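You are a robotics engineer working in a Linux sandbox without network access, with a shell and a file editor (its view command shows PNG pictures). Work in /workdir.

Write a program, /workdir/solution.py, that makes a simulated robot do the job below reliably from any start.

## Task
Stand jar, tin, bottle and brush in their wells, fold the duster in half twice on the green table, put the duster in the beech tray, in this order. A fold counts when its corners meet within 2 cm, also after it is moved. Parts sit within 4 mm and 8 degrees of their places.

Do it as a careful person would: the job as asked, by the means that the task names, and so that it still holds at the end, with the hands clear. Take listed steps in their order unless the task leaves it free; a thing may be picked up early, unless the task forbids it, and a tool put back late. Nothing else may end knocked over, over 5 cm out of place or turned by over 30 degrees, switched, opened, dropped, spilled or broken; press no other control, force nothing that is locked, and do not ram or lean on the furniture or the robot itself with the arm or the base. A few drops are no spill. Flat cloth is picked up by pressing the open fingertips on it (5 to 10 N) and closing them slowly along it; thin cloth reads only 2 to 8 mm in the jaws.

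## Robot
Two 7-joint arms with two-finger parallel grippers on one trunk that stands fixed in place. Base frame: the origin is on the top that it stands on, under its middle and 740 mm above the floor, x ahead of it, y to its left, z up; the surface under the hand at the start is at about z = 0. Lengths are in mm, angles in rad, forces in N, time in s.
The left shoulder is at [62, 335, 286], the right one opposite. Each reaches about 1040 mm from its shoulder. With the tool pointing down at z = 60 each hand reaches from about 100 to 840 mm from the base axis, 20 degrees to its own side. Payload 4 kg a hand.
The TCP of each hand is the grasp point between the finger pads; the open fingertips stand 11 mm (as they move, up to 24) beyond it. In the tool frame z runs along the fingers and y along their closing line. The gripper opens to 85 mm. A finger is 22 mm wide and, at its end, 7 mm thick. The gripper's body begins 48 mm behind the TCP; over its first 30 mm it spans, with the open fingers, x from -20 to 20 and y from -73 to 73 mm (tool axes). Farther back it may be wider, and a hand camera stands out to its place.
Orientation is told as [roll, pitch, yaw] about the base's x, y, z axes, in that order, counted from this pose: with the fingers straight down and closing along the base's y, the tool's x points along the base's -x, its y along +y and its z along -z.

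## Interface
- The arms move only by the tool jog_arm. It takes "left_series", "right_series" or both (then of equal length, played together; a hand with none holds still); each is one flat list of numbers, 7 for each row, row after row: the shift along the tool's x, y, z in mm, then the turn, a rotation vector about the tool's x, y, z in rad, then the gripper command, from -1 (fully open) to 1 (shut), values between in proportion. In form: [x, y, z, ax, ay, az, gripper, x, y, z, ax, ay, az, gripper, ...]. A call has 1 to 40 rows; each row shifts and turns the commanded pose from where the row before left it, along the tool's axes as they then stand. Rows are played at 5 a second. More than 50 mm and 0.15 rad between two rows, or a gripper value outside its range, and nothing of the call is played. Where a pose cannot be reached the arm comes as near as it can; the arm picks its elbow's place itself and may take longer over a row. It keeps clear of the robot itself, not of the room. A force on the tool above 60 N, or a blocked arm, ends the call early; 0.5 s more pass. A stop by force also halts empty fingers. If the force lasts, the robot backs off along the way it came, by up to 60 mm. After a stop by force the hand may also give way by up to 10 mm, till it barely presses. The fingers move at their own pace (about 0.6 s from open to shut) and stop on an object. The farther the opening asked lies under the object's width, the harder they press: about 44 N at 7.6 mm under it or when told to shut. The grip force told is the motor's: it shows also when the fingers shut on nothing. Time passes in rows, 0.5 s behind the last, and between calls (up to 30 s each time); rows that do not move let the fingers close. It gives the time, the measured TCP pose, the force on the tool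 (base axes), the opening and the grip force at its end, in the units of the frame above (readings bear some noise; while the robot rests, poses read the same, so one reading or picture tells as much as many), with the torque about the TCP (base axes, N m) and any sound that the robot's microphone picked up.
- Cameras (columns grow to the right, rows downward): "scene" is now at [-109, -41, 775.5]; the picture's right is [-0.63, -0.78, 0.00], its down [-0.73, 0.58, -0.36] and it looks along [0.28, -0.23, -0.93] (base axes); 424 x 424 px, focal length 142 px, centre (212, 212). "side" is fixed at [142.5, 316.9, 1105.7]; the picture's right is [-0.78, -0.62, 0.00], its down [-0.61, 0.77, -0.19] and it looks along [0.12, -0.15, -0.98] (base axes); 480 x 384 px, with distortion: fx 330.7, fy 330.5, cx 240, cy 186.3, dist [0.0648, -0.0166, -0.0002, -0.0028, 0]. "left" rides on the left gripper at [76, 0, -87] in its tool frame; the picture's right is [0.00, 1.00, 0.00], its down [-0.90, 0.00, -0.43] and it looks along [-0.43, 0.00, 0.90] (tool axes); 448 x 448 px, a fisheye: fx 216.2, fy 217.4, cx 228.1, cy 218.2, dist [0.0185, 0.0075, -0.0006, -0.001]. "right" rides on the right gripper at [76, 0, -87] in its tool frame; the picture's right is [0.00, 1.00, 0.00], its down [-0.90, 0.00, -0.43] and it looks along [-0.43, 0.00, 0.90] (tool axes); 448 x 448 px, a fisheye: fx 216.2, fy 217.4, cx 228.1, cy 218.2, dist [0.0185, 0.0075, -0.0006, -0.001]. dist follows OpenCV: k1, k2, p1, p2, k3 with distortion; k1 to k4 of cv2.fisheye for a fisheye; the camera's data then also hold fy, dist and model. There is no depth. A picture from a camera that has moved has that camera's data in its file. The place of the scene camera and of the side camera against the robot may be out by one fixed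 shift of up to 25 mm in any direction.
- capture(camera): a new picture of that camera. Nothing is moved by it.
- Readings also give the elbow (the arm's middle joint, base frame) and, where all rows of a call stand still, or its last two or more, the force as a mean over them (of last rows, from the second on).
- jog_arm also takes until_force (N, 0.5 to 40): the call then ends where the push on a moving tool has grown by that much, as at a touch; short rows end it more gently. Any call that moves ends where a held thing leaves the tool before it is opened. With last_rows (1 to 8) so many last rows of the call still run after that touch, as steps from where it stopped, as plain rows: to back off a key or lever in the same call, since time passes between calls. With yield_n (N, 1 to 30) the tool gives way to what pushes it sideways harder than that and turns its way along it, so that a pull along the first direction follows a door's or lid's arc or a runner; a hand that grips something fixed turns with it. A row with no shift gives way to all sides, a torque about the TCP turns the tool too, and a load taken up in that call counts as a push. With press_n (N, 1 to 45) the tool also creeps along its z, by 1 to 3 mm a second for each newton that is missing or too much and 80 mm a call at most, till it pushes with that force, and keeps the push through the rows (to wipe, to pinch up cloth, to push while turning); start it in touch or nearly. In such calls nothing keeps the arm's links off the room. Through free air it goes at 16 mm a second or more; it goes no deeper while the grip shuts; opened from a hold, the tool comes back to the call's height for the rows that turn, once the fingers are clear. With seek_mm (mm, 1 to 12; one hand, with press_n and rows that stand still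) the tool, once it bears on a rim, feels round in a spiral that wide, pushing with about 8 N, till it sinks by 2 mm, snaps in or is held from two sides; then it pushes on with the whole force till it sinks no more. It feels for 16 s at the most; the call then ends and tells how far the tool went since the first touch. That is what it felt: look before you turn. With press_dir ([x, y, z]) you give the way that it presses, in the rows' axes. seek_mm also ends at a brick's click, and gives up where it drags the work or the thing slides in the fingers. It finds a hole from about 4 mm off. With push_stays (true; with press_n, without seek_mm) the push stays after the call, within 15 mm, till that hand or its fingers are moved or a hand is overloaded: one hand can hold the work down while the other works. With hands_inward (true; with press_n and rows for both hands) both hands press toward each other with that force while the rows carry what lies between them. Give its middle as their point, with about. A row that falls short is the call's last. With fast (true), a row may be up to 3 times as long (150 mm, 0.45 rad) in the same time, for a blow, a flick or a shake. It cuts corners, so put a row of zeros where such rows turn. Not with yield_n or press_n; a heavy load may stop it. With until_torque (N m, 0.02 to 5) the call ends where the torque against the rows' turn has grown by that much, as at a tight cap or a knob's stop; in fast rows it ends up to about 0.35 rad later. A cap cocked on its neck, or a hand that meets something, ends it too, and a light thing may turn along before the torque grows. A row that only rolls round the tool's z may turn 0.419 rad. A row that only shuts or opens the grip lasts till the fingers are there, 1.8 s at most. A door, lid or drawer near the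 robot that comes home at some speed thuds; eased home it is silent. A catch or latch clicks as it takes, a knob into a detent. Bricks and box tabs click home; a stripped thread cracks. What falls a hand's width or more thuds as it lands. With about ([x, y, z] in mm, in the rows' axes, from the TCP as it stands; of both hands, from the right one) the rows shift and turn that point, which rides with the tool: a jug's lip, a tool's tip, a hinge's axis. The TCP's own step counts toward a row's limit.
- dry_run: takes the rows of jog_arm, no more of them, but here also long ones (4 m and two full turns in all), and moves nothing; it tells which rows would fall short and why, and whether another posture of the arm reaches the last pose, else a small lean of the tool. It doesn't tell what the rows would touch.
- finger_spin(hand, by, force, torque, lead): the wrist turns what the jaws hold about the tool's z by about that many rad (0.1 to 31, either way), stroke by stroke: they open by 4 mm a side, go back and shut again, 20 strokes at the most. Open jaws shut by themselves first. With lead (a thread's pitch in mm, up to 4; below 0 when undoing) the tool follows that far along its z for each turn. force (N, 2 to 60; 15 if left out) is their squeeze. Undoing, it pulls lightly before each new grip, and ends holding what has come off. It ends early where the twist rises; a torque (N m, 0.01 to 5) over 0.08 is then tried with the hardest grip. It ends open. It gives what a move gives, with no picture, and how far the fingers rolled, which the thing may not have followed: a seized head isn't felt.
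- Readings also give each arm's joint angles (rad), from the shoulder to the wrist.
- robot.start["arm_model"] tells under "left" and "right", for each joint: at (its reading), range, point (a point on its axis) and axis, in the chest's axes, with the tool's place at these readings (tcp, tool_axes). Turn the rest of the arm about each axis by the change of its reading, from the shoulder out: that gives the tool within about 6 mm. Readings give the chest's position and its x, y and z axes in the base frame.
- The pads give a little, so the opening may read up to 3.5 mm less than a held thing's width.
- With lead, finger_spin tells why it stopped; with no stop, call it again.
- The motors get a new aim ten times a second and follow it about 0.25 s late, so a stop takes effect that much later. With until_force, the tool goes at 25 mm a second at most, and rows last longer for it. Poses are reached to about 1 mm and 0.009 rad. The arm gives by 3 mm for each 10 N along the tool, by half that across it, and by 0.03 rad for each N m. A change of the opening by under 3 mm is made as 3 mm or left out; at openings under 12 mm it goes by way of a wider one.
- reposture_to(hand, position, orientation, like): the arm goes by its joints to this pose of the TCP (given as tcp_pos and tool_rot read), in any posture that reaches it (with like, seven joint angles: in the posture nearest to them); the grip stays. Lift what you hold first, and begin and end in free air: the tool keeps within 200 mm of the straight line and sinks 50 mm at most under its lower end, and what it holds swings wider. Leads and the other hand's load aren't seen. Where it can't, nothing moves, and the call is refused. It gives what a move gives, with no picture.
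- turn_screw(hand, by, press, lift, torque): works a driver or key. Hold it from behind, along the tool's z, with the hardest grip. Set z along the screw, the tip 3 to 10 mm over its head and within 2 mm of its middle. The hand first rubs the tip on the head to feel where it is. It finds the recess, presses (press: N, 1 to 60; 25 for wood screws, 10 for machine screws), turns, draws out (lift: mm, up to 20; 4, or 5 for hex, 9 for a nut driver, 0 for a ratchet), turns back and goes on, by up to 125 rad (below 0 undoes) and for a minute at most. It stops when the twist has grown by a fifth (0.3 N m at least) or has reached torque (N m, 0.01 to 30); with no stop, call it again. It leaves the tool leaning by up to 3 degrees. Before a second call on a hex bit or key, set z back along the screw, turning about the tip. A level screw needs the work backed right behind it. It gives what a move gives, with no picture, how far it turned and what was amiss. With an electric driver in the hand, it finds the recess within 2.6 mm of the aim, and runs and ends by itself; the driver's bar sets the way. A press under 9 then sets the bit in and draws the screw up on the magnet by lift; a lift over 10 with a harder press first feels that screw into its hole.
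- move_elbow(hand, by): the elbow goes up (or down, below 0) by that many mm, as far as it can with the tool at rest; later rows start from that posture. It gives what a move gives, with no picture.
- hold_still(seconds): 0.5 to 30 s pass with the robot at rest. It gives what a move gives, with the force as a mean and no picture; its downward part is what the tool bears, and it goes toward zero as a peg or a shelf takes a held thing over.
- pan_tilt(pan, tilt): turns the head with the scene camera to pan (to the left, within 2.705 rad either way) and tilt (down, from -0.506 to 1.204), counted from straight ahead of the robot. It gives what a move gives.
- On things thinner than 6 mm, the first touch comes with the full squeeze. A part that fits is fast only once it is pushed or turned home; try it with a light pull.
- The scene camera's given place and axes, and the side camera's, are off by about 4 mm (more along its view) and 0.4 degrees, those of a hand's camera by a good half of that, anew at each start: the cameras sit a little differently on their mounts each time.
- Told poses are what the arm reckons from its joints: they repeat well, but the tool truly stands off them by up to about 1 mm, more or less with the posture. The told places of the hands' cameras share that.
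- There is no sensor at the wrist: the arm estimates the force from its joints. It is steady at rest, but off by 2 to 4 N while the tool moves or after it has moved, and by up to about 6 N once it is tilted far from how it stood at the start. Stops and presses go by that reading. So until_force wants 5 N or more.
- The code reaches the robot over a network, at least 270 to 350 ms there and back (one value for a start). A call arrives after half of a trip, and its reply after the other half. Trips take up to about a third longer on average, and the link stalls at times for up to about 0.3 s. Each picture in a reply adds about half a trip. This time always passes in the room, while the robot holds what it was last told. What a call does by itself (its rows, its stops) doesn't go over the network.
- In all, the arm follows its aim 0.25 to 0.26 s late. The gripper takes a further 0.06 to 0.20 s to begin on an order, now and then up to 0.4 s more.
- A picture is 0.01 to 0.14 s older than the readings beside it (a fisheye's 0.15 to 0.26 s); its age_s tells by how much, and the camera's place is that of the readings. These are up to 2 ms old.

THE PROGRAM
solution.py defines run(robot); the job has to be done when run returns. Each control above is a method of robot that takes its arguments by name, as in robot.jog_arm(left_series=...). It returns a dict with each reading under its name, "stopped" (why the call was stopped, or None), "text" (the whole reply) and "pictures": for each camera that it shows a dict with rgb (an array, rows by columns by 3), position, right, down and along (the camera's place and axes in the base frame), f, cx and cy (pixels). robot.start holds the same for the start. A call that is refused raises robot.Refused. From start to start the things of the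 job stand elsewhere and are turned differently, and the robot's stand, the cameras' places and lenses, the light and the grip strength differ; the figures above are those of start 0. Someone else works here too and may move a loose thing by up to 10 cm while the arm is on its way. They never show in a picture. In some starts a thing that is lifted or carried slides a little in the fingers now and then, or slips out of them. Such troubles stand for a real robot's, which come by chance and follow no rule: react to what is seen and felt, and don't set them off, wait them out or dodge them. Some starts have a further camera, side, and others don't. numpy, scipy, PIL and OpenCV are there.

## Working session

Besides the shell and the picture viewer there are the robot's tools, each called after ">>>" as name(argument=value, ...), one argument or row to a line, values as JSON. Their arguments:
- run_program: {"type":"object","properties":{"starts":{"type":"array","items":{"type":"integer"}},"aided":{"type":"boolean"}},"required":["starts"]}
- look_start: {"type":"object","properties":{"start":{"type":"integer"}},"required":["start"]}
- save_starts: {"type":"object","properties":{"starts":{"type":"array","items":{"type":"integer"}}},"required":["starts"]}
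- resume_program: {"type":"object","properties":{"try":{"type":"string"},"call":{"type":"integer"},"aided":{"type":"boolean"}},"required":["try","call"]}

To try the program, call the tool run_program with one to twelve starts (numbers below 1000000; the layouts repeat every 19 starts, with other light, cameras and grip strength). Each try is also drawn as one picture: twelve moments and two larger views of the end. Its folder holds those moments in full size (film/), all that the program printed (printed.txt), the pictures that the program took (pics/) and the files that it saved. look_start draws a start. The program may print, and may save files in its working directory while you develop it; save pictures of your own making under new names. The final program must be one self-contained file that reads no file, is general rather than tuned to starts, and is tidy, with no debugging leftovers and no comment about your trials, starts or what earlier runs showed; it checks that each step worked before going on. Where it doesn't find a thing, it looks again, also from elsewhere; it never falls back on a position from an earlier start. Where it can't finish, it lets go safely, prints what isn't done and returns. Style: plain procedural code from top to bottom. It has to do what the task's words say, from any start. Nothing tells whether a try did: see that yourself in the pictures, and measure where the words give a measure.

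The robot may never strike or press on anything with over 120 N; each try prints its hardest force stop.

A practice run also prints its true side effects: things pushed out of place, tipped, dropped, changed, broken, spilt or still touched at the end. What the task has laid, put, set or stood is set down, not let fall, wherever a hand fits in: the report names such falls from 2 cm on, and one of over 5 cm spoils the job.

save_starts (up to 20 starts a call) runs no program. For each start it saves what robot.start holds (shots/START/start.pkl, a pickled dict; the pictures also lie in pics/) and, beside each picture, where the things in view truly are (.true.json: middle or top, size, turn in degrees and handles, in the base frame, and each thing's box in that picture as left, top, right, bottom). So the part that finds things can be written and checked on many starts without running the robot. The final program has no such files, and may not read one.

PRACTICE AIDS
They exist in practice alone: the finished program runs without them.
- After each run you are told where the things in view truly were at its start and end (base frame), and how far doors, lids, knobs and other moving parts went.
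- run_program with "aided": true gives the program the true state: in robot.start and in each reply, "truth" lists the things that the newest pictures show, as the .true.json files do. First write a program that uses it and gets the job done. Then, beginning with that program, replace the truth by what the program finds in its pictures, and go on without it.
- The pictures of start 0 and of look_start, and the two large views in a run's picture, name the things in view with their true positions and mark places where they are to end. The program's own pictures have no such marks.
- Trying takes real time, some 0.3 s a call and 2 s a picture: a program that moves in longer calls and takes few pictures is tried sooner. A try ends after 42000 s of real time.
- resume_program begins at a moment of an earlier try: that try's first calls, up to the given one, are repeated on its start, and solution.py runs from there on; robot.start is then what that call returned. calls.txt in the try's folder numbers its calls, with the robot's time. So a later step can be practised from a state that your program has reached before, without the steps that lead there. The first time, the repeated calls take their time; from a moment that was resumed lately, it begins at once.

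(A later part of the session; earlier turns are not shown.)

```bash
cd /workdir; cat src/g_duster_sight.py; cat dev/harness.py; cat dev/x40.py; cat dev/x42.py
```

```text
# ---------------------------------------------------------------- seeing the duster

# The duster is a square with a white stripe along each edge; near each corner two stripes cross.
DUSTER, HEM = 312.0, 24.0
CROSSES_APART = DUSTER - 2 * HEM
STRIPE_ANGLES = np.radians(np.arange(0, 180, 5))


def slid(image, offset):
    """The image of a 2 mm grid, read at this offset from each of its points."""
    matrix = np.float32([[1, 0, offset[1] / 2], [0, 1, offset[0] / 2]])
    return cv2.warpAffine(image, matrix, image.shape[::-1], flags=cv2.INTER_LINEAR | cv2.WARP_INVERSE_MAP)


def read_at(sight, image, points):
    """The values of one of the sight's images at these points."""
    return sample(image, (np.asarray(points) - sight["points"][0, 0])[..., 1::-1] / 2)


def stripes_of(rgb, blue):
    """For each direction, how surely each point lies on a white stripe with blue cloth beside it."""
    red = np.log(rgb[..., 0] + 6)
    warmth = red - np.log(rgb[..., 2] + 6)
    maps = []
    for way in heading(STRIPE_ANGLES):
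        lines = [sum(slid(image, way * s) for s in (-4, 0, 4)) / 3 for image in (red, warmth, blue)]
        reds, warmths, blues = ([slid(line, across(way) * s) for s in (-10, 10)] for line in lines)
        maps.append(np.clip((lines[0] - np.maximum(*reds)) / 0.3, 0, 1) * np.maximum(*blues)
                    * np.clip((lines[1] - np.minimum(*warmths) - 0.1) / 0.2, 0, 1) * above(-lines[1], -0.25, 0.05))
    return np.array(maps, np.float32)


def follow_stripe(sight, ridges, point, angle):
    """Points along the stripe from this point on, in this direction, 4 mm apart."""
    turns, asides = (a.ravel() for a in np.meshgrid(np.radians([0, -5, 5, -10, 10, -15, 15]), [0, -1, 1]))
    points, last_seen = [point], 0
    while len(points) - last_seen < 6 and len(points) < 85:
        ways = heading(angle + turns)
        steps = points[-1] + 4 * ways + across(ways) * asides[:, None]
        row, column = np.clip((steps - sight["points"][0, 0])[:, :2].T / 2, 0, len(sight["points"]) - 1)
        layer = np.round((angle + turns) / STRIPE_ANGLES[1]) % len(STRIPE_ANGLES)
        scores = ndimage.map_coordinates(ridges, [layer, row, column], order=1)
        best = np.argmax(scores - 0.25 * np.abs(turns) - 0.01 * np.abs(asides)) if scores.max() > 0.33 else 0
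        points.append(steps[best])
        angle += turns[best] / 2
        if scores[best] > 0.33:
            last_seen = len(points) - 1
    return points[:last_seen + 1]


def straight_part(trace):
    """The longest part of a trace that keeps to one direction."""
    ways = unit(trace[4:] - trace[:-4])
    for count in range(min(len(ways), int(DUSTER / 4) - 2), 0, -1):
        for first in range(len(ways) - count + 1):
            part = trace[first:first + count + 4]
            if (ways[first:first + count] @ unit(part[-1] - part[0])).min() > 0.85:
                return part
    return trace


def traces_of(sight):
    """The visible pieces of stripe, longest first, each as a row of points 4 mm apart."""
    ridges = np.array([cv2.GaussianBlur(layer, (0, 0), 1.3) for layer in sight["stripes"]])
    strength = ridges.max(0) * ndimage.binary_dilation(sight["mask"], iterations=3)
    unused, traces = np.ones_like(strength), []
    for _ in range(30):
        index = np.unravel_index(np.argmax(strength * unused), strength.shape)
        if strength[index] * unused[index] < 0.55:
            break
        angle = np.angle(np.sum(ridges[(slice(None), *index)] ** 2 * np.exp(2j * STRIPE_ANGLES))) / 2
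        point = at_height(sight["points"][index])
        trace = follow_stripe(sight, ridges, point, angle + np.pi)[::-1] + follow_stripe(sight, ridges, point, angle)[1:]
        trace = straight_part(np.array(trace))
        if len(trace) > 10 and read_at(sight, unused, trace).mean() > 0.4 and read_at(sight, strength, trace).mean() > 0.55:
            traces.append(trace)
        for near in (point, *trace):
            cv2.circle(unused, tuple(int(v) for v in np.round((near - sight["points"][0, 0])[1::-1] / 2)), 4, 0, -1)
    return sorted(traces, key=len, reverse=True)


def crosses_of(sight):
    """The corners that lie open, best first: (score, the cross's place, the two directions of its long arms)."""
    stripes, count = sight["stripes"], len(STRIPE_ANGLES)
    arms = []
    for index, way in enumerate(heading(np.r_[STRIPE_ANGLES, STRIPE_ANGLES + np.pi])):
        exact = stripes[index % count]
        loose = ndimage.maximum_filter(np.max([stripes[(index + turn_by) % count] for turn_by in (-2, 0, 2)], 0), 3)
        long_arm = (slid(loose, way * 30) + slid(loose, way * 44)) / 2
        arms.append((slid(exact, way * -14) + 0.02) * (slid(exact, way * 14) + 0.02) * (0.15 + 0.85 * long_arm)
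                    * (1 - 0.8 * slid(exact, way * -36)))
    scores = np.array([(arms[index] * arms[(index + count // 2) % (2 * count)]) ** 0.25 for index in range(2 * count)])
    best, turns = scores.max(0) * sight["mask"], scores.argmax(0)
    crosses = []
    while best.max() > 0.5 and len(crosses) < 5:
        index = np.unravel_index(np.argmax(best), best.shape)
        distance = norm(sight["points"] - sight["points"][index])
        weights = np.maximum(best - 0.6 * best[index], 0) * (distance < 7)
        way = heading(turns[index] * np.pi / count)
        crosses.append((float(best[index]), at_height(np.tensordot(weights, sight["points"], 2) / weights.sum()),
                        np.array([way, across(way)])))
        best = best * (distance > 18)
    return crosses


def read_duster(view, middle, z=3.0):
    """What a view shows of the duster: its outline, its stripes and its open corners. None if it is not there."""
    points = grid(middle, 320, 2, z)
    pixels = project(view, points)
    seen = sample(view["free"], pixels) > 0.9
    blue = (sample(view["blue"], pixels) * (seen & (box_distance(points, scene["table"]) < 80))).astype(np.float32)
    sight = {"points": points, "view": view, "stripes": stripes_of(sample(view["rgb"], pixels), blue)}
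    disc = cv2.getStructuringElement(cv2.MORPH_ELLIPSE, (9, 9))
    mask = cv2.morphologyEx(cv2.medianBlur((blue > 0.5).astype(np.uint8), 3), cv2.MORPH_CLOSE, disc)
    sight["mask"] = mask = ndimage.binary_fill_holes(largest_part(mask))
    sight["area"] = 4.0 * mask.sum() / DUSTER ** 2
    if sight["area"] < 0.05:
        return None
    sight["whole"] = seen[ndimage.binary_dilation(mask, iterations=3)].all() and not (mask[[0, -1]].any() or mask[:, [0, -1]].any())
    sight["outline"] = at_height(points[mask & ~ndimage.binary_erosion(mask)])
    centre, size, degrees = cv2.minAreaRect(sight["outline"][:, :2].astype(np.float32))
    sight["box"] = at_height(centre), math.radians(degrees), *size
    sight["crosses"], sight["traces"] = crosses_of(sight), traces_of(sight)
    return sight


def look_at_duster(distance=400.0, thickness=3.0):
    """Look straight down on all of the duster."""
    sight = None
    for attempt in range(4):
        middle = scene["solids"]["duster"][0][0]
        view = look_at(middle, distance + 40 * attempt)
        sight = read_duster(view, middle, thickness + ground(middle))
        if sight is None:
            find_duster(sweep_table(), scene["table"][0], 750)
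            continue
        scene["solids"]["duster"] = sight["box"], 60.0
        if sight["whole"] and norm(sight["box"][0] - middle) < distance / 4:
            break
    if sight is None:
        raise Trouble("the duster cannot be made out")
    report(sight)  # DEBUG
    return sight


def extent(sight, start, way, breadth=30.0):
    """How far the duster reaches from a point along a direction."""
    lines = start + across(way) * np.linspace(-breadth / 2, breadth / 2, 7)[:, None, None] + way * np.arange(0.5, 330)[:, None]
    return read_at(sight, sight["mask"].astype(np.float32), lines).sum(-1).mean()


def stripe_at(sight, point, way, reach=20.0):
    """How far along `way` from the point a stripe runs across; NaN if none does."""
    steps = np.arange(-reach, reach + 0.5)
    layers = (round(angle_of(across(way)) / STRIPE_ANGLES[1]) + np.arange(-3, 4)) % len(STRIPE_ANGLES)
    lines = point + across(way) * np.linspace(-10, 10, 5)[:, None, None] + way * steps[:, None]
    values = read_at(sight, sight["stripes"][layers].max(0), lines).mean(0)
    weights = np.maximum(values - 0.5 * values.max(), 0) * (np.abs(steps - steps[np.argmax(values)]) < 8)
    return weights @ steps / weights.sum() if values.max() > 0.35 else np.nan


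def middle_lines(sight):
    """The middle lines that can be told from a straight edge of the spread duster.

    Each is: how far it is in doubt, its points on the two side stripes, and the way from the straight edge to it.
    """
    lines = []
    for (_, a, _), (_, b, _) in itertools.combinations(sight["crosses"], 2):
        if abs(norm(b - a) - CROSSES_APART) > 9:
            continue
        middle, along = (a + b) / 2, unit(b - a)
        inward = across(along) * np.sign(across(along) @ (sight["box"][0] - middle))
        places = middle + along * np.array([-70, 0, 70])[:, None] + inward * np.array([0, CROSSES_APART])[:, None, None]
        near, far = (np.array([stripe_at(sight, place, inward, 30) for place in row]) for row in places)
        far[box_distance(places[1], scene["table"]) > -8] = 0
        points = np.array([a, b]) + inward * (CROSSES_APART / 2 + np.mean(near) / 2 + np.minimum(far[[0, 2], None], 0) / 4)
        if np.isnan(points).any():
            continue
        sides = np.array([stripe_at(sight, point, way) for point, way in zip(points, (-along, along))])
        points = points + np.array([-along, along]) * np.nan_to_num(sides)[:, None]
        hems = np.array([extent(sight, point, way) for point, way in zip(points, (-along, along))])
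        doubts = [np.abs(near).max(), np.abs(far).max() / 2, abs(norm(b - a) - CROSSES_APART), abs(sides.sum()) / 2,
                  np.abs(hems - HEM).max() / 2]
        print("line", near.round(1), far.round(1), round(norm(b - a)), sides.round(1), hems.round(1))  # DEBUG
        if not np.isnan(doubts).any():
            lines.append((max(doubts), points, inward))
    return lines


def half_of(sight):
    """Measure the duster after one fold. None if it does not look like that."""
    middle, angle, length, width = sight["box"]
    if not (0.43 < sight["area"] < 0.6 and 295 < max(length, width) < 345 and 140 < min(length, width) < 195):
        return None
    for inward in heading(angle + np.array([0, np.pi]) + np.pi / 2 * (length > width)):
        points = middle - inward * 54 + across(inward) * np.array([-90, 90])[:, None]
        points = points + inward * np.array([[stripe_at(sight, point, inward, 25)] for point in points])
        if not np.isnan(points).any():
            break
    else:
        return None
    base, along = points.mean(0), unit(points[1] - points[0])
    inward = -across(along)
    depths, hems = (np.array([extent(sight, base + along * s, way) for s in (-105, 0, 105)]) for way in (inward, -inward))
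    ends = np.array([[extent(sight, base + inward * s, way) for way in (-along, along)] for s in (25, 100)])
    sides = np.array([[stripe_at(sight, base + inward * s + way * CROSSES_APART / 2, way) for way in (-along, along)] for s in (25, 100)])
    shifts = (ends[:, 1] - ends[:, 0]) / 2
    half = dict(inward=inward, hem=base + along * shifts[0] - inward * (hems[1] - 1.5),
                fold=base + along * shifts[1] + inward * depths[1], depths=depths, hems=hems, ends=ends, sides=sides)
    half["error"] = max(2 * np.abs(depths - (CROSSES_APART / 2 - 1)).max(), np.abs(ends.sum(1) - DUSTER).max())
    print("half", depths.round(1), hems.round(1), ends.round(1).tolist(), sides.round(1).tolist())  # DEBUG
    return half


def quarter_of(sight):
    """Measure the duster after two folds. None if it does not look like that."""
    middle, angle, length, width = sight["box"]
    if not (0.19 < sight["area"] < 0.35 and 135 < min(length, width) and max(length, width) < 200):
        return None
    for first in heading(angle + np.arange(4) * np.pi / 2):
        ways = np.array([first, across(first)])
        points = middle + ways[:, None] * 54 + ways[::-1, None] * np.array([-40, 20])[:, None]
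        offsets = np.array([[stripe_at(sight, point, way, 25) for point in pair] for pair, way in zip(points, ways)])
        if not np.isnan(offsets).any():
            break
    else:
        return None
    points = points + ways[:, None] * offsets[..., None]
    alongs = unit(points[:, 1] - points[:, 0])
    cross = points[0, 0] + alongs[0] * np.linalg.solve(alongs[:, :2].T, (points[1, 0] - points[0, 0])[:2])[0]
    ways = alongs[::-1]
    depths, hems = (np.array([[extent(sight, cross - side * s, sign * way, 20.0) for s in (0, 50, 100)] for way, side in zip(ways, alongs)])
                    for sign in (-1, 1))
    closed = -unit(ways.sum(0))
    reach = sight["outline"] @ closed
    quarter = dict(ways=ways, cross=cross, closed=closed, corner=sight["outline"][reach > reach.max() - 3].mean(0), depths=depths, hems=hems)
    quarter["error"] = max(2 * np.abs(depths[:, 0] - CROSSES_APART / 2).max(), np.abs(hems[:, 0] - HEM).max())
    print("quarter", depths.round(1).tolist(), hems.round(1).tolist())  # DEBUG
    return quarter


# ================= development harness
import time, pickle, traceback
class Spy:
    def __init__(s,robot):
        s.r=robot; s.start=robot.start; s.Refused=robot.Refused; s.n=0; s.truth=robot.start.get('truth'); s.k=0; s.quiet=False; s.t0=time.time()
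    def __getattr__(s,name):
        f=getattr(s.r,name)
        def g(**k):
            r=f(**k); s.n+=1
            if r.get('truth'): s.truth=r['truth']
            odd=[l for l in r['text'].split('\n') if not l.startswith(('left_','right_','chest','head','time','left joints','right joints','truth'))and l.strip() and 'as much as was asked' not in l and 'sank and bears' not in l]
            if name=='capture':
                s.k+=1
                if not s.quiet: print(f'   [{s.n}] picture v{s.k:03d} {k["camera"]}')
                pickle.dump(dict(picture=r['pictures'][k['camera']],camera=k['camera'],truth=r.get('truth'),readings={a:b for a,b in arm['readings'].items() if a not in('pictures','truth')},
                                 scene={a:b for a,b in scene.items() if 'views' not in a}),open(f'v{s.k:03d}.pkl','wb'))
            elif odd and name!='dry_run': print(f'   [{s.n}] {name} t={r.get("time_s")}',[o[:200] for o in odd])
            return r
        return g
def truth(name):
    T=arm['robot'].truth; T=T['things'] if isinstance(T,dict) else T
    for t in T:
        if name in t['name'] and 'centre' in t: return t
def show(h):
    r=arm['readings']; print('   ',h,r[h+'_tcp_pos'],r[h+'_tool_rot'],'F',r[h+'_contact_force'],'open',r[h+'_opening'],'ff',r[h+'_finger_force'],r[h+'_joint angles'],'elbow off',round(float(norm(elbow_and_wrist(h,pose_of(h))[0]-r[h+'_elbow']))))
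def clock(tag=''): print(f'   == {tag} call {arm["robot"].n} sim {arm["readings"]["time_s"]} wall {time.time()-arm["robot"].t0:.0f}')

import builtins
_log=open('log.txt','w')
def print(*a,**k):
    """everything goes to log.txt; only marked lines to the console"""
    builtins.print(*a,file=_log,flush=True)
    if a and isinstance(a[0],str) and a[0].startswith(('TROUBLE','Not ','!')): builtins.print(*a)
def resume(robot,run,k):
    """take up the scene of an earlier run's k-th picture"""
    spy=Spy(robot); arm['robot']=spy; note(robot.start)
    scene.update(pickle.load(open(f'/workdir/runs/{run}/v{k:03d}.pkl','rb'))['scene'])
    for h in HANDS: arm[h,'opening'],arm[h,'load'],arm[h,'missed']=opening_of(h),NO_LOAD,[]
    return spy
def true_corners():
    t=truth('duster') if arm['robot'].truth else None
    return None if t is None else np.array(t['own_corners'])
def report(sight):
    C=true_corners(); k=arm['robot'].k
    print(f'sight v{k:03d} t={arm["readings"]["time_s"]:.0f} area {sight["area"]:.2f} whole {sight["whole"]}',[(round(c[0],2),c[1][:2].round().tolist()) for c in sight['crosses']])
    if C is not None: print('   true',C.round().tolist(),truth('duster')['lies_open'],'gaps',[round(float(norm(C[i]-C[j]))) for i in range(4) for j in range(i)])
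    cv2.imwrite(f's{k:03d}.png',draw_sight(sight,C))
def draw_sight(sight,C=None):
    P=sight['points']; im=sample(sight['view']['rgb'],project(sight['view'],P)).clip(0,255).astype(np.uint8)[::-1,::-1,::-1].copy()
    px=lambda p:tuple(int(round(v)) for v in ((P[-1,-1]-p)[1::-1]/2))
    for p in sight['outline'][::3]: im[px(p)[::-1]]=(0,255,255)
    for k,t in enumerate(sight['traces'][:3]):
        if len(t)>20: cv2.polylines(im,[np.array([px(p) for p in t])],False,((0,160,0),(0,140,255),(0,0,0))[k],1); cv2.putText(im,str(4*len(t)-4),px(t[len(t)//2]),0,.35,(0,255,255))
    for s,p,arms in sight['crosses']:
        for a in arms: cv2.line(im,px(p),px(p+a*16),(0,0,255),1)
        cv2.putText(im,f'{s:.1f}',px(p-arms.sum(0)*25),0,.35,(255,255,255))
    for q in (C if C is not None else []): cv2.circle(im,px(q),2,(255,0,255),-1)
    return im
# end of shared
def closeup(point,name,hands=HANDS,slant=0.0,side=None,dist=140,half=45):
    v=look_at(point,dist,list(hands),slant=slant,side=side); c=project(v,point); r=half*v['f']/norm(point-v['position'])
    g=np.stack(np.meshgrid(np.linspace(-r,r,300),np.linspace(-r,r,300)),-1)+c
    im=bgr8(sample(v['rgb'],g))
    C=true_corners()
    for q in (C if C is not None else []): cv2.circle(im,tuple(int(x) for x in (project(v,q)-c+r)/r*150),2,(255,0,255),-1)
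    cv2.putText(im,name,(2,12),0,.45,(255,255,255)); arm.setdefault('crops',[]).append(im); save_crops(); return v
def bgr8(im): return np.clip(im,0,255).astype(np.uint8)[...,::-1].copy()
def save_crops(n=5):
    ims=list(arm['crops'])
    while len(ims)%n: ims.append(ims[0]*0)
    cv2.imwrite('/workdir/out/crops.png' if False else 'crops.png',np.vstack([np.hstack(ims[k:k+n]) for k in range(0,len(ims),n)]))

import json
def gaps():
    C=true_corners(); return [] if C is None else [round(float(norm(C[i]-C[j]))) for i in range(4) for j in range(i)]
def shot(tag,cam,point,half=170,n=5):
    v=capture(cam); c=project(v,point); r=half*v['f']/norm(point-v['position'])
    g=np.stack(np.meshgrid(np.linspace(-r,r,300),np.linspace(-r,r,300)),-1)
    flip=-1 if v['axes'][2,1]>0 else 1
    im=bgr8(sample(v['rgb'],flip*g+c))
    cv2.putText(im,tag,(2,12),0,.45,(0,255,255)); arm.setdefault('crops',[]).append(im); save_crops(n)
def rel(tag,way,look=True):
    if look: capture('scene')
    C=true_corners(); m=C.mean(0); a=across(way)
    print('!',tag,' '.join(f'({(c-m)@way:.0f},{(c-m)@a:.0f},z{c[2]:.0f})' for c in C),[opening_of(h) for h in HANDS])
def plain(x):
    if isinstance(x,dict): return {k:plain(v) for k,v in x.items() if k not in('paths','take','path','lines')}
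    return np.round(x,3).tolist() if isinstance(x,(np.ndarray,np.floating)) else x
OUT=[]; CAP=1300
class Enough(BaseException): pass
def record(stage,sight,m,smoothed=False):
    if stage==0 and arm['readings']['time_s']>CAP: raise Enough
    C=true_corners(); p=arm.get('plan') or {}
    d=dict(stage=stage,v=arm['robot'].k,call=arm['robot'].n,t=arm['readings']['time_s'],area=sight['area'],smoothed=smoothed,C=None if C is None else C.tolist(),m=plain(m),plan=plain(p),lifted=arm.get('lifted'),shut=arm.get('shut'),tray=bool(ground(sight['box'][0])==TRAY_FLOOR))
    if 'paths' in p: d['leans']=[lean_of(p['paths'][h][1][-1]).round(2).tolist() for h in HANDS]; d['swing']=float(wrap(angle_of(p['lines'][-1])-angle_of(p['lines'][0]))); d['takeleans']=[lean_of(p['take'][h][1]).round(2).tolist() for h in HANDS]
    open('rec.jsonl','a').write(json.dumps(d,default=float)+'\n')
    g=gaps()
    if g and stage!=0: OUT.append(f'F{d["t"]:.0f}' if stage=='flat' else ('x' if m is None else 'h' if 'fold' in m else 't' if d['tray'] else 'q')+str(sorted(g)[1] if stage==1 else max(g)))
def held(tag,hand,way):
    if arm['robot'].truth:
        capture('scene'); C=true_corners()
        if C is not None:
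            C=C-tips_of(pose_of(hand)); a=across(way)
            print(tag,' '.join(f'({c@way:.0f},{c@a:.0f},{c[2]:.0f})' for c in C),opening_of(hand))
def run(robot):
    spy=Spy(robot); spy.quiet=True
    try:
        begin(spy); stand_in_wells(); OUT.append(f'I{arm["readings"]["time_s"]:.0f}')
        for h in HANDS: calibrate(h)
        clock('items'); fold_and_stow()
    except Trouble as t: print('TROUBLE',t)
    except Enough: OUT.append('cap')
    except Exception: print('TROUBLE',traceback.format_exc()[-600:])
    print('!',' '.join(OUT))
_record=record
def record(stage,sight,m,smoothed=False):
    _record(stage,sight,m)
    if stage not in (1,2) or true_corners() is None: return
    C=true_corners(); mid=sight['box'][0]
    if stage==1 and m is not None:
        al=across(m['inward']); pts=[(m['hem']+al*s*150,unit(al*s-m['inward'])) for s in (-1,1)]
    elif stage==2 and sight['area']<.36: p=at_height(np.median(C,0)); pts=[(p,unit(p-mid))]
    else: return
    for p,out in pts:
        try:
            v=look_at(p+UP*6,160,slant=.75,side=angle_of(out)); open('side.jsonl','a').write(json.dumps(dict(stage=stage,v=arm['robot'].k,p=p.tolist(),out=out.tolist()))+'\n')
        except Trouble as t: print('no side view',t)
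CAP=1200
```

```bash
cd /workdir; cat src/c_motion.py; cat dev/xf.py; cat dev/x43.py
```

```text
# ---------------------------------------------------------------- motion

def note(reply):
    """Keep the readings of a reply."""
    arm["readings"] = reply
    for hand in HANDS:
        axes = Rotation.from_euler("xyz", reply[hand + "_tool_rot"]).as_matrix() @ TOOL_DOWN
        arm[hand, "pose"] = np.array(reply[hand + "_tcp_pos"], float), axes
    return reply


def pose_of(hand):
    return arm[hand, "pose"]


def aim_of(hand):
    """The pose from which the next row counts: it differs from the true one while the hand presses."""
    return arm.get((hand, "aim"), pose_of(hand))


def opening_of(hand):
    return arm["readings"][hand + "_opening"]


def shifted(pose, shift):
    return pose[0] + shift, pose[1]


def rows_along(paths, openings, step):
    """Cut the hands' paths into rows of equal number."""
    rows = {hand: [] for hand in paths}
    now = {hand: aim_of(hand) + (arm[hand, "opening"],) for hand in paths}
    for index in range(len(next(iter(paths.values())))):
        goal = {hand: tuple(paths[hand][index]) + (openings[hand][index],) for hand in paths}
        turns = {hand: turn_between(now[hand][1], goal[hand][1]) for hand in paths}
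        count = max(max(1, math.ceil(norm(goal[hand][0] - now[hand][0]) / step), math.ceil(norm(turns[hand]) / 0.14))
                    for hand in paths)
        for hand in paths:
            for part in range(count):
                axes = now[hand][1] @ turn(turns[hand] * part / count)
                opening = now[hand][2] + (goal[hand][2] - now[hand][2]) * (part + 1) / count
                rows[hand].append([*((goal[hand][0] - now[hand][0]) / count @ axes), *(turns[hand] / count),
                                   np.clip(1 - opening / 42.5, -1, 1)])
        now = goal
    return rows


def jog(paths, openings=None, step=45.0, pressing=False, **options):
    """Take the hands through their lists of poses together. Tells whether they got to the end."""
    if openings is None:
        openings = {hand: [arm[hand, "opening"]] * len(paths[hand]) for hand in paths}
    rows = rows_along(paths, openings, step)
    arrived = True
    for first in range(0, len(next(iter(rows.values()))), 40):
        series = {hand + "_series": [float(v) for row in rows[hand][first:first + 40] for v in row] for hand in rows}
        reply = note(arm["robot"].jog_arm(**series, **options))
        for hand in rows:
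            arm[hand, "opening"] = 42.5 * (1 - series[hand + "_series"][-1])
            arm.pop((hand, "aim"), None)
        if reply["stopped"] or "out of reach" in reply["text"]:
            arrived = False
            break
    if arrived and pressing:
        for hand in paths:
            arm[hand, "aim"] = tuple(paths[hand][-1])
    return arrived


def move(hand, *poses, opening=None, **options):
    """Take one hand through these poses in straight lines."""
    opening = arm[hand, "opening"] if opening is None else opening
    arm[hand, "opening"] = opening
    return jog({hand: poses}, **options)


def set_opening(hand, opening, rows=1):
    """Open or shut a hand where it stands."""
    return move(hand, *[aim_of(hand)] * rows, opening=opening)


def to_polar(hand, pose):
    """A pose as seen from the arm's foot: bearing, radius, height, lean outward and sideways, spin."""
    offset = at_height(pose[0] - SHOULDER[hand])
    bearing, lean = angle_of(offset), lean_of(pose[1])
    return np.array([bearing, norm(offset), pose[0][2], lean @ heading(bearing), lean @ across(heading(bearing)),
                     wrap(facing_of(pose[1]) - bearing)])


def from_polar(hand, polar):
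    bearing, radius, height, outward, sideways, spin = np.moveaxis(np.asarray(polar, float), -1, 0)
    way = heading(bearing)
    lean = way * outward[..., None] + across(way) * sideways[..., None]
    return at_height(SHOULDER[hand] + way * radius[..., None], height), tool_axes(bearing + spin, lean)


def polar_ends(hand, goal):
    """The present pose and the goal in polar terms, with the spins counted as the wrist joint counts them."""
    start, end = to_polar(hand, aim_of(hand)), to_polar(hand, goal)
    present = -SIDE[hand] * arm["readings"][hand + "_joint angles"][6]
    start[5] = present + wrap(start[5] - present)
    wrist_bearing = angle_of(elbow_and_wrist(hand, goal)[1] - SHOULDER[hand])
    wanted = wrap(facing_of(goal[1]) - wrist_bearing)
    end[5] = wanted + wrap(end[5] - wanted)
    return start, end


def polar_path(hand, stations):
    """Poses along curves round the arm's foot through these polar stations."""
    polars = []
    for a, b in zip(stations, stations[1:]):
        positions, axes = from_polar(hand, np.linspace(a, b, 11))
        length = max(norm(np.diff(positions, axis=0)).max() / 44,
                     max(norm(turn_between(p, q)) for p, q in zip(axes, axes[1:])) / 0.135)
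        polars += list(np.linspace(a, b, 1 + max(1, math.ceil(10 * length)))[1:])
    return from_polar(hand, np.array(polars))


def way_to(hand, goal, opening, lowest):
    """Poses along a low way to the goal that keeps the hand clear of everything, and what it holds over the table."""
    start, end = polar_ends(hand, goal)
    hull = np.concatenate([hand_hull(arm[hand, "opening"] if opening is None else opening), arm[hand, "load"]])
    holding_something = len(arm[hand, "load"]) > 0 or arm[hand, "opening"] < 1
    ways = []
    for floor in (lowest, lowest + 25, lowest + 50, lowest + 80, lowest + 120):
        first, last = (np.r_[s[:2], max(s[2], floor), s[3:]] for s in (start, end))
        for radius, rise in ((None, 0), (300, 0), (400, 0), (520, 0), (300, 120), (400, 120), (520, 120)):
            between = [first + (last - first) * s for s in (0.2, 0.8) if radius]
            stations = [first, *(np.r_[s[0], radius, s[2] + rise, s[3:]] for s in between), last]
            path = polar_path(hand, [first] + stations)
            points = in_base(path, hull)
            cost = np.max(strain(hand, path) + tight(room_gap(hand, path), 15, 60)
                          + tight(arm_gap(hand, path, pose_of(OTHER[hand])), 25, 80)
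                          + 3 * tight(np.minimum(things_gap(points), points[..., 2].min(-1)), 5, 16)
                          + holding_something * np.minimum(tight(-box_distance(path[0], scene["table"]), 0, 60), 1))
            ways.append((max(cost, 0.4) + 0.2 * bool(radius) + floor / 1000, stations))
            if cost < 0.4:
                break
    stations = min(ways, key=lambda way: way[0])[1]
    return zip(*polar_path(hand, [start] + [s for s in stations if norm(s - start) > 0 and norm(s - end) > 0] + [end]))


def travel(hand, goal, opening=None, lowest=150.0, step=45.0):
    """Swing a hand to a pose. If a joint is at its end, sort the joints out and go on."""
    for attempt in range(3):
        if attempt or wrist_is_flipped(hand):
            sort_joints(hand)
        if move(hand, *way_to(hand, goal, opening, lowest), opening=opening, step=step):
            raise_elbow(hand, 130)
            return
        if arm["readings"]["stopped"]:
            break
    arm[hand, "missed"].append(goal)
    raise Trouble(f"the {hand} hand did not get there: {arm['readings']['stopped'] or 'out of reach'}")


def wrist_is_flipped(hand):
    twist, bend = arm["readings"][hand + "_joint angles"][4:6]
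    return abs(twist) > 2.1 and bend < -0.3


def sort_joints(hand):
    """Bring the arm back to its usual posture, at a high pose with the wrist nearly straight, where that takes little room."""
    present = to_polar(hand, pose_of(hand))
    polars = np.array([[present[0] + swing, radius, 300, -lean, 0, np.clip(present[5], -1, 1)]
                       for swing in (0, -0.4, 0.4, -0.8, 0.8) for radius in range(380, 601, 20) for lean in np.arange(0.3, 1.2, 0.05)])
    poses = from_polar(hand, polars)
    costs = (strain(hand, poses) + tight(room_gap(hand, poses), 60, 150) + 4 * np.abs(joint_angles(hand, poses)[:, 5] - 0.25)
             + tight(arm_gap(hand, poses, pose_of(OTHER[hand])), 60, 150) + 0.2 * np.abs(polars[:, 0] - present[0]))
    pose = from_polar(hand, polars[np.argmin(costs)])
    move(hand, *way_to(hand, pose, None, 250.0))
    print("sort", hand, arm["readings"][hand + "_joint angles"])  # DEBUG
    reposture(hand, pose)
    print("sorted", hand, arm["readings"][hand + "_joint angles"])  # DEBUG


def raise_elbow(hand, slack):
    """Bring the elbow back up if it has swung aside by more than `slack`."""
    stray = elbow_and_wrist(hand, pose_of(hand))[0] - arm["readings"][hand + "_elbow"]
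    if norm(stray) > slack and stray[2] > 6:
        note(arm["robot"].move_elbow(hand=hand, by=float(stray[2])))


def reposture(hand, goal):
    """Go to a pose in free air by the joints, ending with the elbow up."""
    angles = Rotation.from_matrix(goal[1] @ TOOL_DOWN).as_euler("xyz")
    try:
        note(arm["robot"].reposture_to(hand=hand, position=goal[0].tolist(), orientation=angles.tolist(),
                                       like=joint_angles(hand, goal).tolist()))
    except arm["robot"].Refused as refusal:
        raise Trouble(f"the {hand} hand cannot get there: {refusal}") from refusal
    arm.pop((hand, "aim"), None)


def choose_parks():
    """Give each arm a high pose on its own side that is out of the other's way."""
    scene["park"] = {}
    for hand in HANDS:
        bearings = SIDE[hand] * np.arange(1.6, -0.1, -0.1)
        poses = from_polar(hand, [[bearing, 300, 330, 0, 0, 0] for bearing in bearings])
        gaps = room_gap(hand, poses)
        best = int(np.argmax(gaps >= min(100, gaps.max())))
        scene["park"][hand] = poses[0][best], poses[1][best]


def park(hand):
    if norm(pose_of(hand)[0] - scene["park"][hand][0]) > 20:
        travel(hand, scene["park"][hand])
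        raise_elbow(hand, 70)


def go(hand, goal, **options):
    """Travel to a pose with the other arm parked."""
    park(OTHER[hand])
    travel(hand, goal, **options)
def trace(tag,w):
    capture('scene'); C=true_corners(); m=np.mean([tips_of(pose_of(h)) for h in HANDS],0); a=across(w)
    print('!',tag,f'z{m[2]:.0f}',' '.join(f'({(c-m)@w:.0f},{(c-m)@a:.0f},z{c[2]:.0f})' for c in C),[opening_of(h) for h in HANDS])
def set_curve(style,stations):
    global LAY_CURVE
    st=np.array(stations,float); style['run']=-st[0,0]; LAY_CURVE=np.c_[st[:,0]/st[0,0],st[:,1]/style['hang']]
def traced_lay(plan,marks=(),pace=22,pics=True):
    def stations(first,last,span):
        slack=plan["lines"][first:last]*(plan["span"]-span)/2
        return {h:(p[0][first:last]-SIDE[h]*slack,p[1][first:last]) for h,p in plan["paths"].items()}
    w=plan['way']; n=len(plan['lines']); mid=lambda:np.mean([tips_of(pose_of(h)) for h in HANDS],0)
    pinch(plan["take"],plan["opening"],plan.get('depth',1.0),plan.get('pace',7.5)); span=min(span_of(plan["take"]),plan["span"])
    carry(stations(0,1,span),plan["step"]); span=plan['span'] if span>plan['span']-5 else span
    w0=across(plan['lines'][0])*np.sign(across(plan['lines'][-1])@w); trace('top',w0)
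    if pics: shot('top','left',mid()-UP*70,130,4); shot('top','right',mid()-UP*70,130,4)
    carry(stations(1,6,span),plan["step"]); last=6
    for k in list(marks)+[n-5]:
        if 5+k>last: carry(stations(last,5+k,span),pace); last=5+k
        trace(f'st{k}',w)
    expect_duster(plan["middle"]); let_go(HANDS,plan["release"],w*max(plan["lead"],0)); s=look_at_duster(240.,6.)
    C=true_corners(); m=C.mean(0); a=across(w); print('! end',' '.join(f'({(c-m)@w:.0f},{(c-m)@a:.0f},z{c[2]:.0f})' for c in C),max(gaps()))
    closeup(s['box'][0],'end',dist=250,half=130); closeup(m,'corner',dist=150,half=50,slant=.7,side=angle_of(m-s['box'][0])); save_crops(4)
    return s
def half_state(robot):
    t=robot.start['time_s']
    for f in __import__('glob').glob('/workdir/runs/*/rec.jsonl'):
        for l in open(f):
            r=json.loads(l)
            if abs(r['t']-t)<.8 and r['C'] and r['stage']==1: run,v=f.split('/')[3],r['v']
    spy=resume(robot,run,v); spy.quiet=True
    s=look_at_duster(320.,4.); return s,half_of(s)
def diag(tag,out,origin=None,look=False):
    if look: capture('scene')
    C=true_corners(); m=C.mean(0)*[1,1,0] if origin is None else origin*[1,1,0]; a=across(out)
    print('!',tag,' '.join(f'({(c-m)@out:.0f},{(c-m)@a:.0f},z{c[2]:.0f})' for c in C),max(gaps()))
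def settle(s,curve,lean=0.,depth=3.,width=84.,release=50.,marks=(),inset=0.,top=200.,lead=.3,pace=20):
    q=quarter_of(s); out=q['closed'] if q else arm['out']; arm['out']=out
    p=straddle_point(s,out)-out*inset
    c,hand,spin,take=min(straddling(p,out),key=lambda o:o[0]+norm(lean_of(o[3][1])))
    pinch({hand:take},width,depth,4.); f=angle_of(out)+spin
    up=np.array([(-15,60),(-60,120),(-110,top-25),(curve[0][0],top)],float)
    carry({hand:holding(hand,at_height(p+out*up[:,:1],up[:,1]),f,out*lean*np.array([.4,.8,1,1])[:,None])},20); diag(f'air {arm["lifted"]}',out,tips_of(pose_of(hand)),True); shot('air',hand,tips_of(pose_of(hand))-UP*70-out*40,130,4)
    st=np.array(curve,float); path=holding(hand,at_height(p+out*st[:,:1],st[:,1]),f,out*np.linspace(lean,max(lean,lead),len(st))[:,None]); last=0
    for k in [*marks,len(st)]:
        carry({hand:(path[0][last:k],path[1][last:k])},pace); last=k
        if k<len(st): diag(f' st{k}',out,tips_of(pose_of(hand)),True)
    expect_duster(p-out*90); let_go([hand],release,out*max(lean,lead)*1.2); s=look_at_duster(240.,6.); diag(f'settled {s["area"]:.2f}',out)
    m=s['box'][0]; crop(s['view'],m,130,'end'); return s
def crop(v,m,half,tag):
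    st=half/150; P=grid(m,half,st,5)[:300,:300]; im=bgr8(sample(v['rgb'],project(v,P))[::-1,::-1]); C=true_corners()
    for q in C: cv2.circle(im,tuple(int(x) for x in (P[-1,-1]-q)[1::-1]/st),2,(255,0,255),-1)
    cv2.putText(im,tag,(2,12),0,.45,(255,255,255)); arm.setdefault('crops',[]).append(im); save_crops(4)
def fold2(half):
    set_curve(SECOND_FOLD,[(-250,180),(-235,150),(-170,122),(-120,100),(-65,55),(-20,20),(0,11)])
    plan=plan_second_fold(half); lift_and_lay(plan); s=look_at_duster(240.,6.); q=quarter_of(s); diag('folded',q['closed']); crop(s['view'],s['box'][0],130,'folded'); return s
import os
def variant():
    for f in sorted(os.listdir('/workdir/dev/q')):
        try: os.rename('/workdir/dev/q/'+f,'/workdir/dev/taken_'+f)
        except OSError: continue
        v=eval(open('/workdir/dev/taken_'+f).read()); os.remove('/workdir/dev/taken_'+f); print('! variant',v); return v
    return {}
def state_of(robot,stage):
    t=robot.start['time_s']
    for f in sorted(__import__('glob').glob('/workdir/runs/*/rec.jsonl')):
        for l in open(f):
            r=json.loads(l)
            if abs(r['t']-t)<.8 and r['C'] and r['stage']==stage and norm(np.array(r['C'])-np.array(arm.get('C0',r['C']))).max()<3: run,v=f.split('/')[3],r['v']
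    spy=resume(robot,run,v); spy.quiet=True
def press(poses,width,depth):
    if not jog({h:[over(p,-depth,width)] for h,p in poses.items()},pressing=True,until_force=40): print('! stop')
    return [arm['readings'][h+'_contact_force'][2] for h in poses]
def close(poses,width,depth,pace):
    ops=[*np.arange(width,0,-pace),0.,0.,0.]
    jog({h:[over(p,-depth+.6*(1-o/width),o) for o in ops] for h,p in poses.items()},dict.fromkeys(poses,ops),pressing=True)
def fold2(V):
    s,half=half_state(arm['r0']); inw=half['inward']; W=V.get('width',40.); D=V.get('depth',2.); pace=V.get('pace',7.5)
    SECOND_FOLD['tilt']=V.get('lam',.4); half['hem']=half['hem']+inw*(V.get('bite',7.5)-7.5)+across(inw)*V.get('phase',0)
    plan=plan_second_fold(half); P=plan['take']; H=min(HANDS,key=lambda h:norm(tips_of(P[h])-half['hem'])); F=OTHER[H]; log=[]
    approach({h:over(p,90,W) for h,p in P.items()},W); jog({h:[over(p,30,W)] for h,p in P.items()})
    if V.get('pre'):
        press({F:P[F]},W,2.); close({F:P[F]},W,2.,7.5); jog({F:[shifted(over(P[F],z,0.),-inw*V.get('pull',0)*z/V['pre']) for z in (4,8,V['pre'])]})
        if V.get('pic'): shot('pre',H,half['hem']+inw*40,100,4)
        log.append(press({H:P[H]},W,D)); close({H:P[H]},W,D,pace)
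    else: log.append(press(P,W,D)); close(P,W,D,pace)
    log.append(opening_of(H))
    for k in range(V.get('regrip',0)):
        w=V.get('w2',24.); jog({H:[over(P[H],3,0.)]*1+[over(P[H],3,w)]*3},{H:[0.,w,w,w]}); press({H:P[H]},w,D); close({H:P[H]},w,D,pace); log.append(opening_of(H))
    jog({H:[over(P[H],z-D,0.) for z in (4,8,25)]} if V.get('pre') else {h:[over(p,z-D,0.) for z in (4,8,25)] for h,p in P.items()}); log.append(opening_of(H))
    carry({h:(p[0][:1],p[1][:1]) for h,p in plan['paths'].items()},15); log.append(opening_of(H)); print('! hem',H,log,opening_of(F))
    trace('top',across(plan['lines'][0]))
def fold1(V):
    state_of(arm['r0'],'flat'); s=look_at_duster(400.,2.)
    if 'curve' in V: set_curve(FIRST_FOLD,V['curve'])
    FIRST_FOLD.update(V.get('style',{})); plan=plan_first_fold([l for l in middle_lines(s) if l[0]<12]); n=len(plan['lines']); w=plan['way']; print('! plan',round(plan['cost'],1),w.round(1),plan['sign'])
    st=lambda a,b:{h:(p[0][a:b],p[1][a:b]) for h,p in plan['paths'].items()}
    pinch(plan['take']); carry(st(0,1),25); carry(st(1,6),25); trace('hang',w); last=6
    if V.get('shake'):
        jog({h:[shifted(pose_of(h),d*k) for d in [np.array(V['shake'][0])*w+UP*V['shake'][1]] for k in (1,0,1,0,0,0,0)] for h in HANDS},step=140,fast=True); trace('shaken',w)
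    for k in V.get('marks',()): carry(st(last,6+k),V.get('pace',22)); last=6+k; trace(f'st{k}',w)
    if last<n: carry(st(last,n),V.get('pace',22))
    expect_duster(plan['middle']); let_go(HANDS,plan['release']); s=look_at_duster(320.,4.); rel('end',w,False); print('! gap',sorted(gaps())[:2]); crop(s['view'],s['box'][0],190,'end')
def run(robot):
    arm['r0']=robot; V=variant()
    try: (fold1 if V.get('f')==1 else fold2)(V)
    except Trouble as t: print('TROUBLE',t)
```

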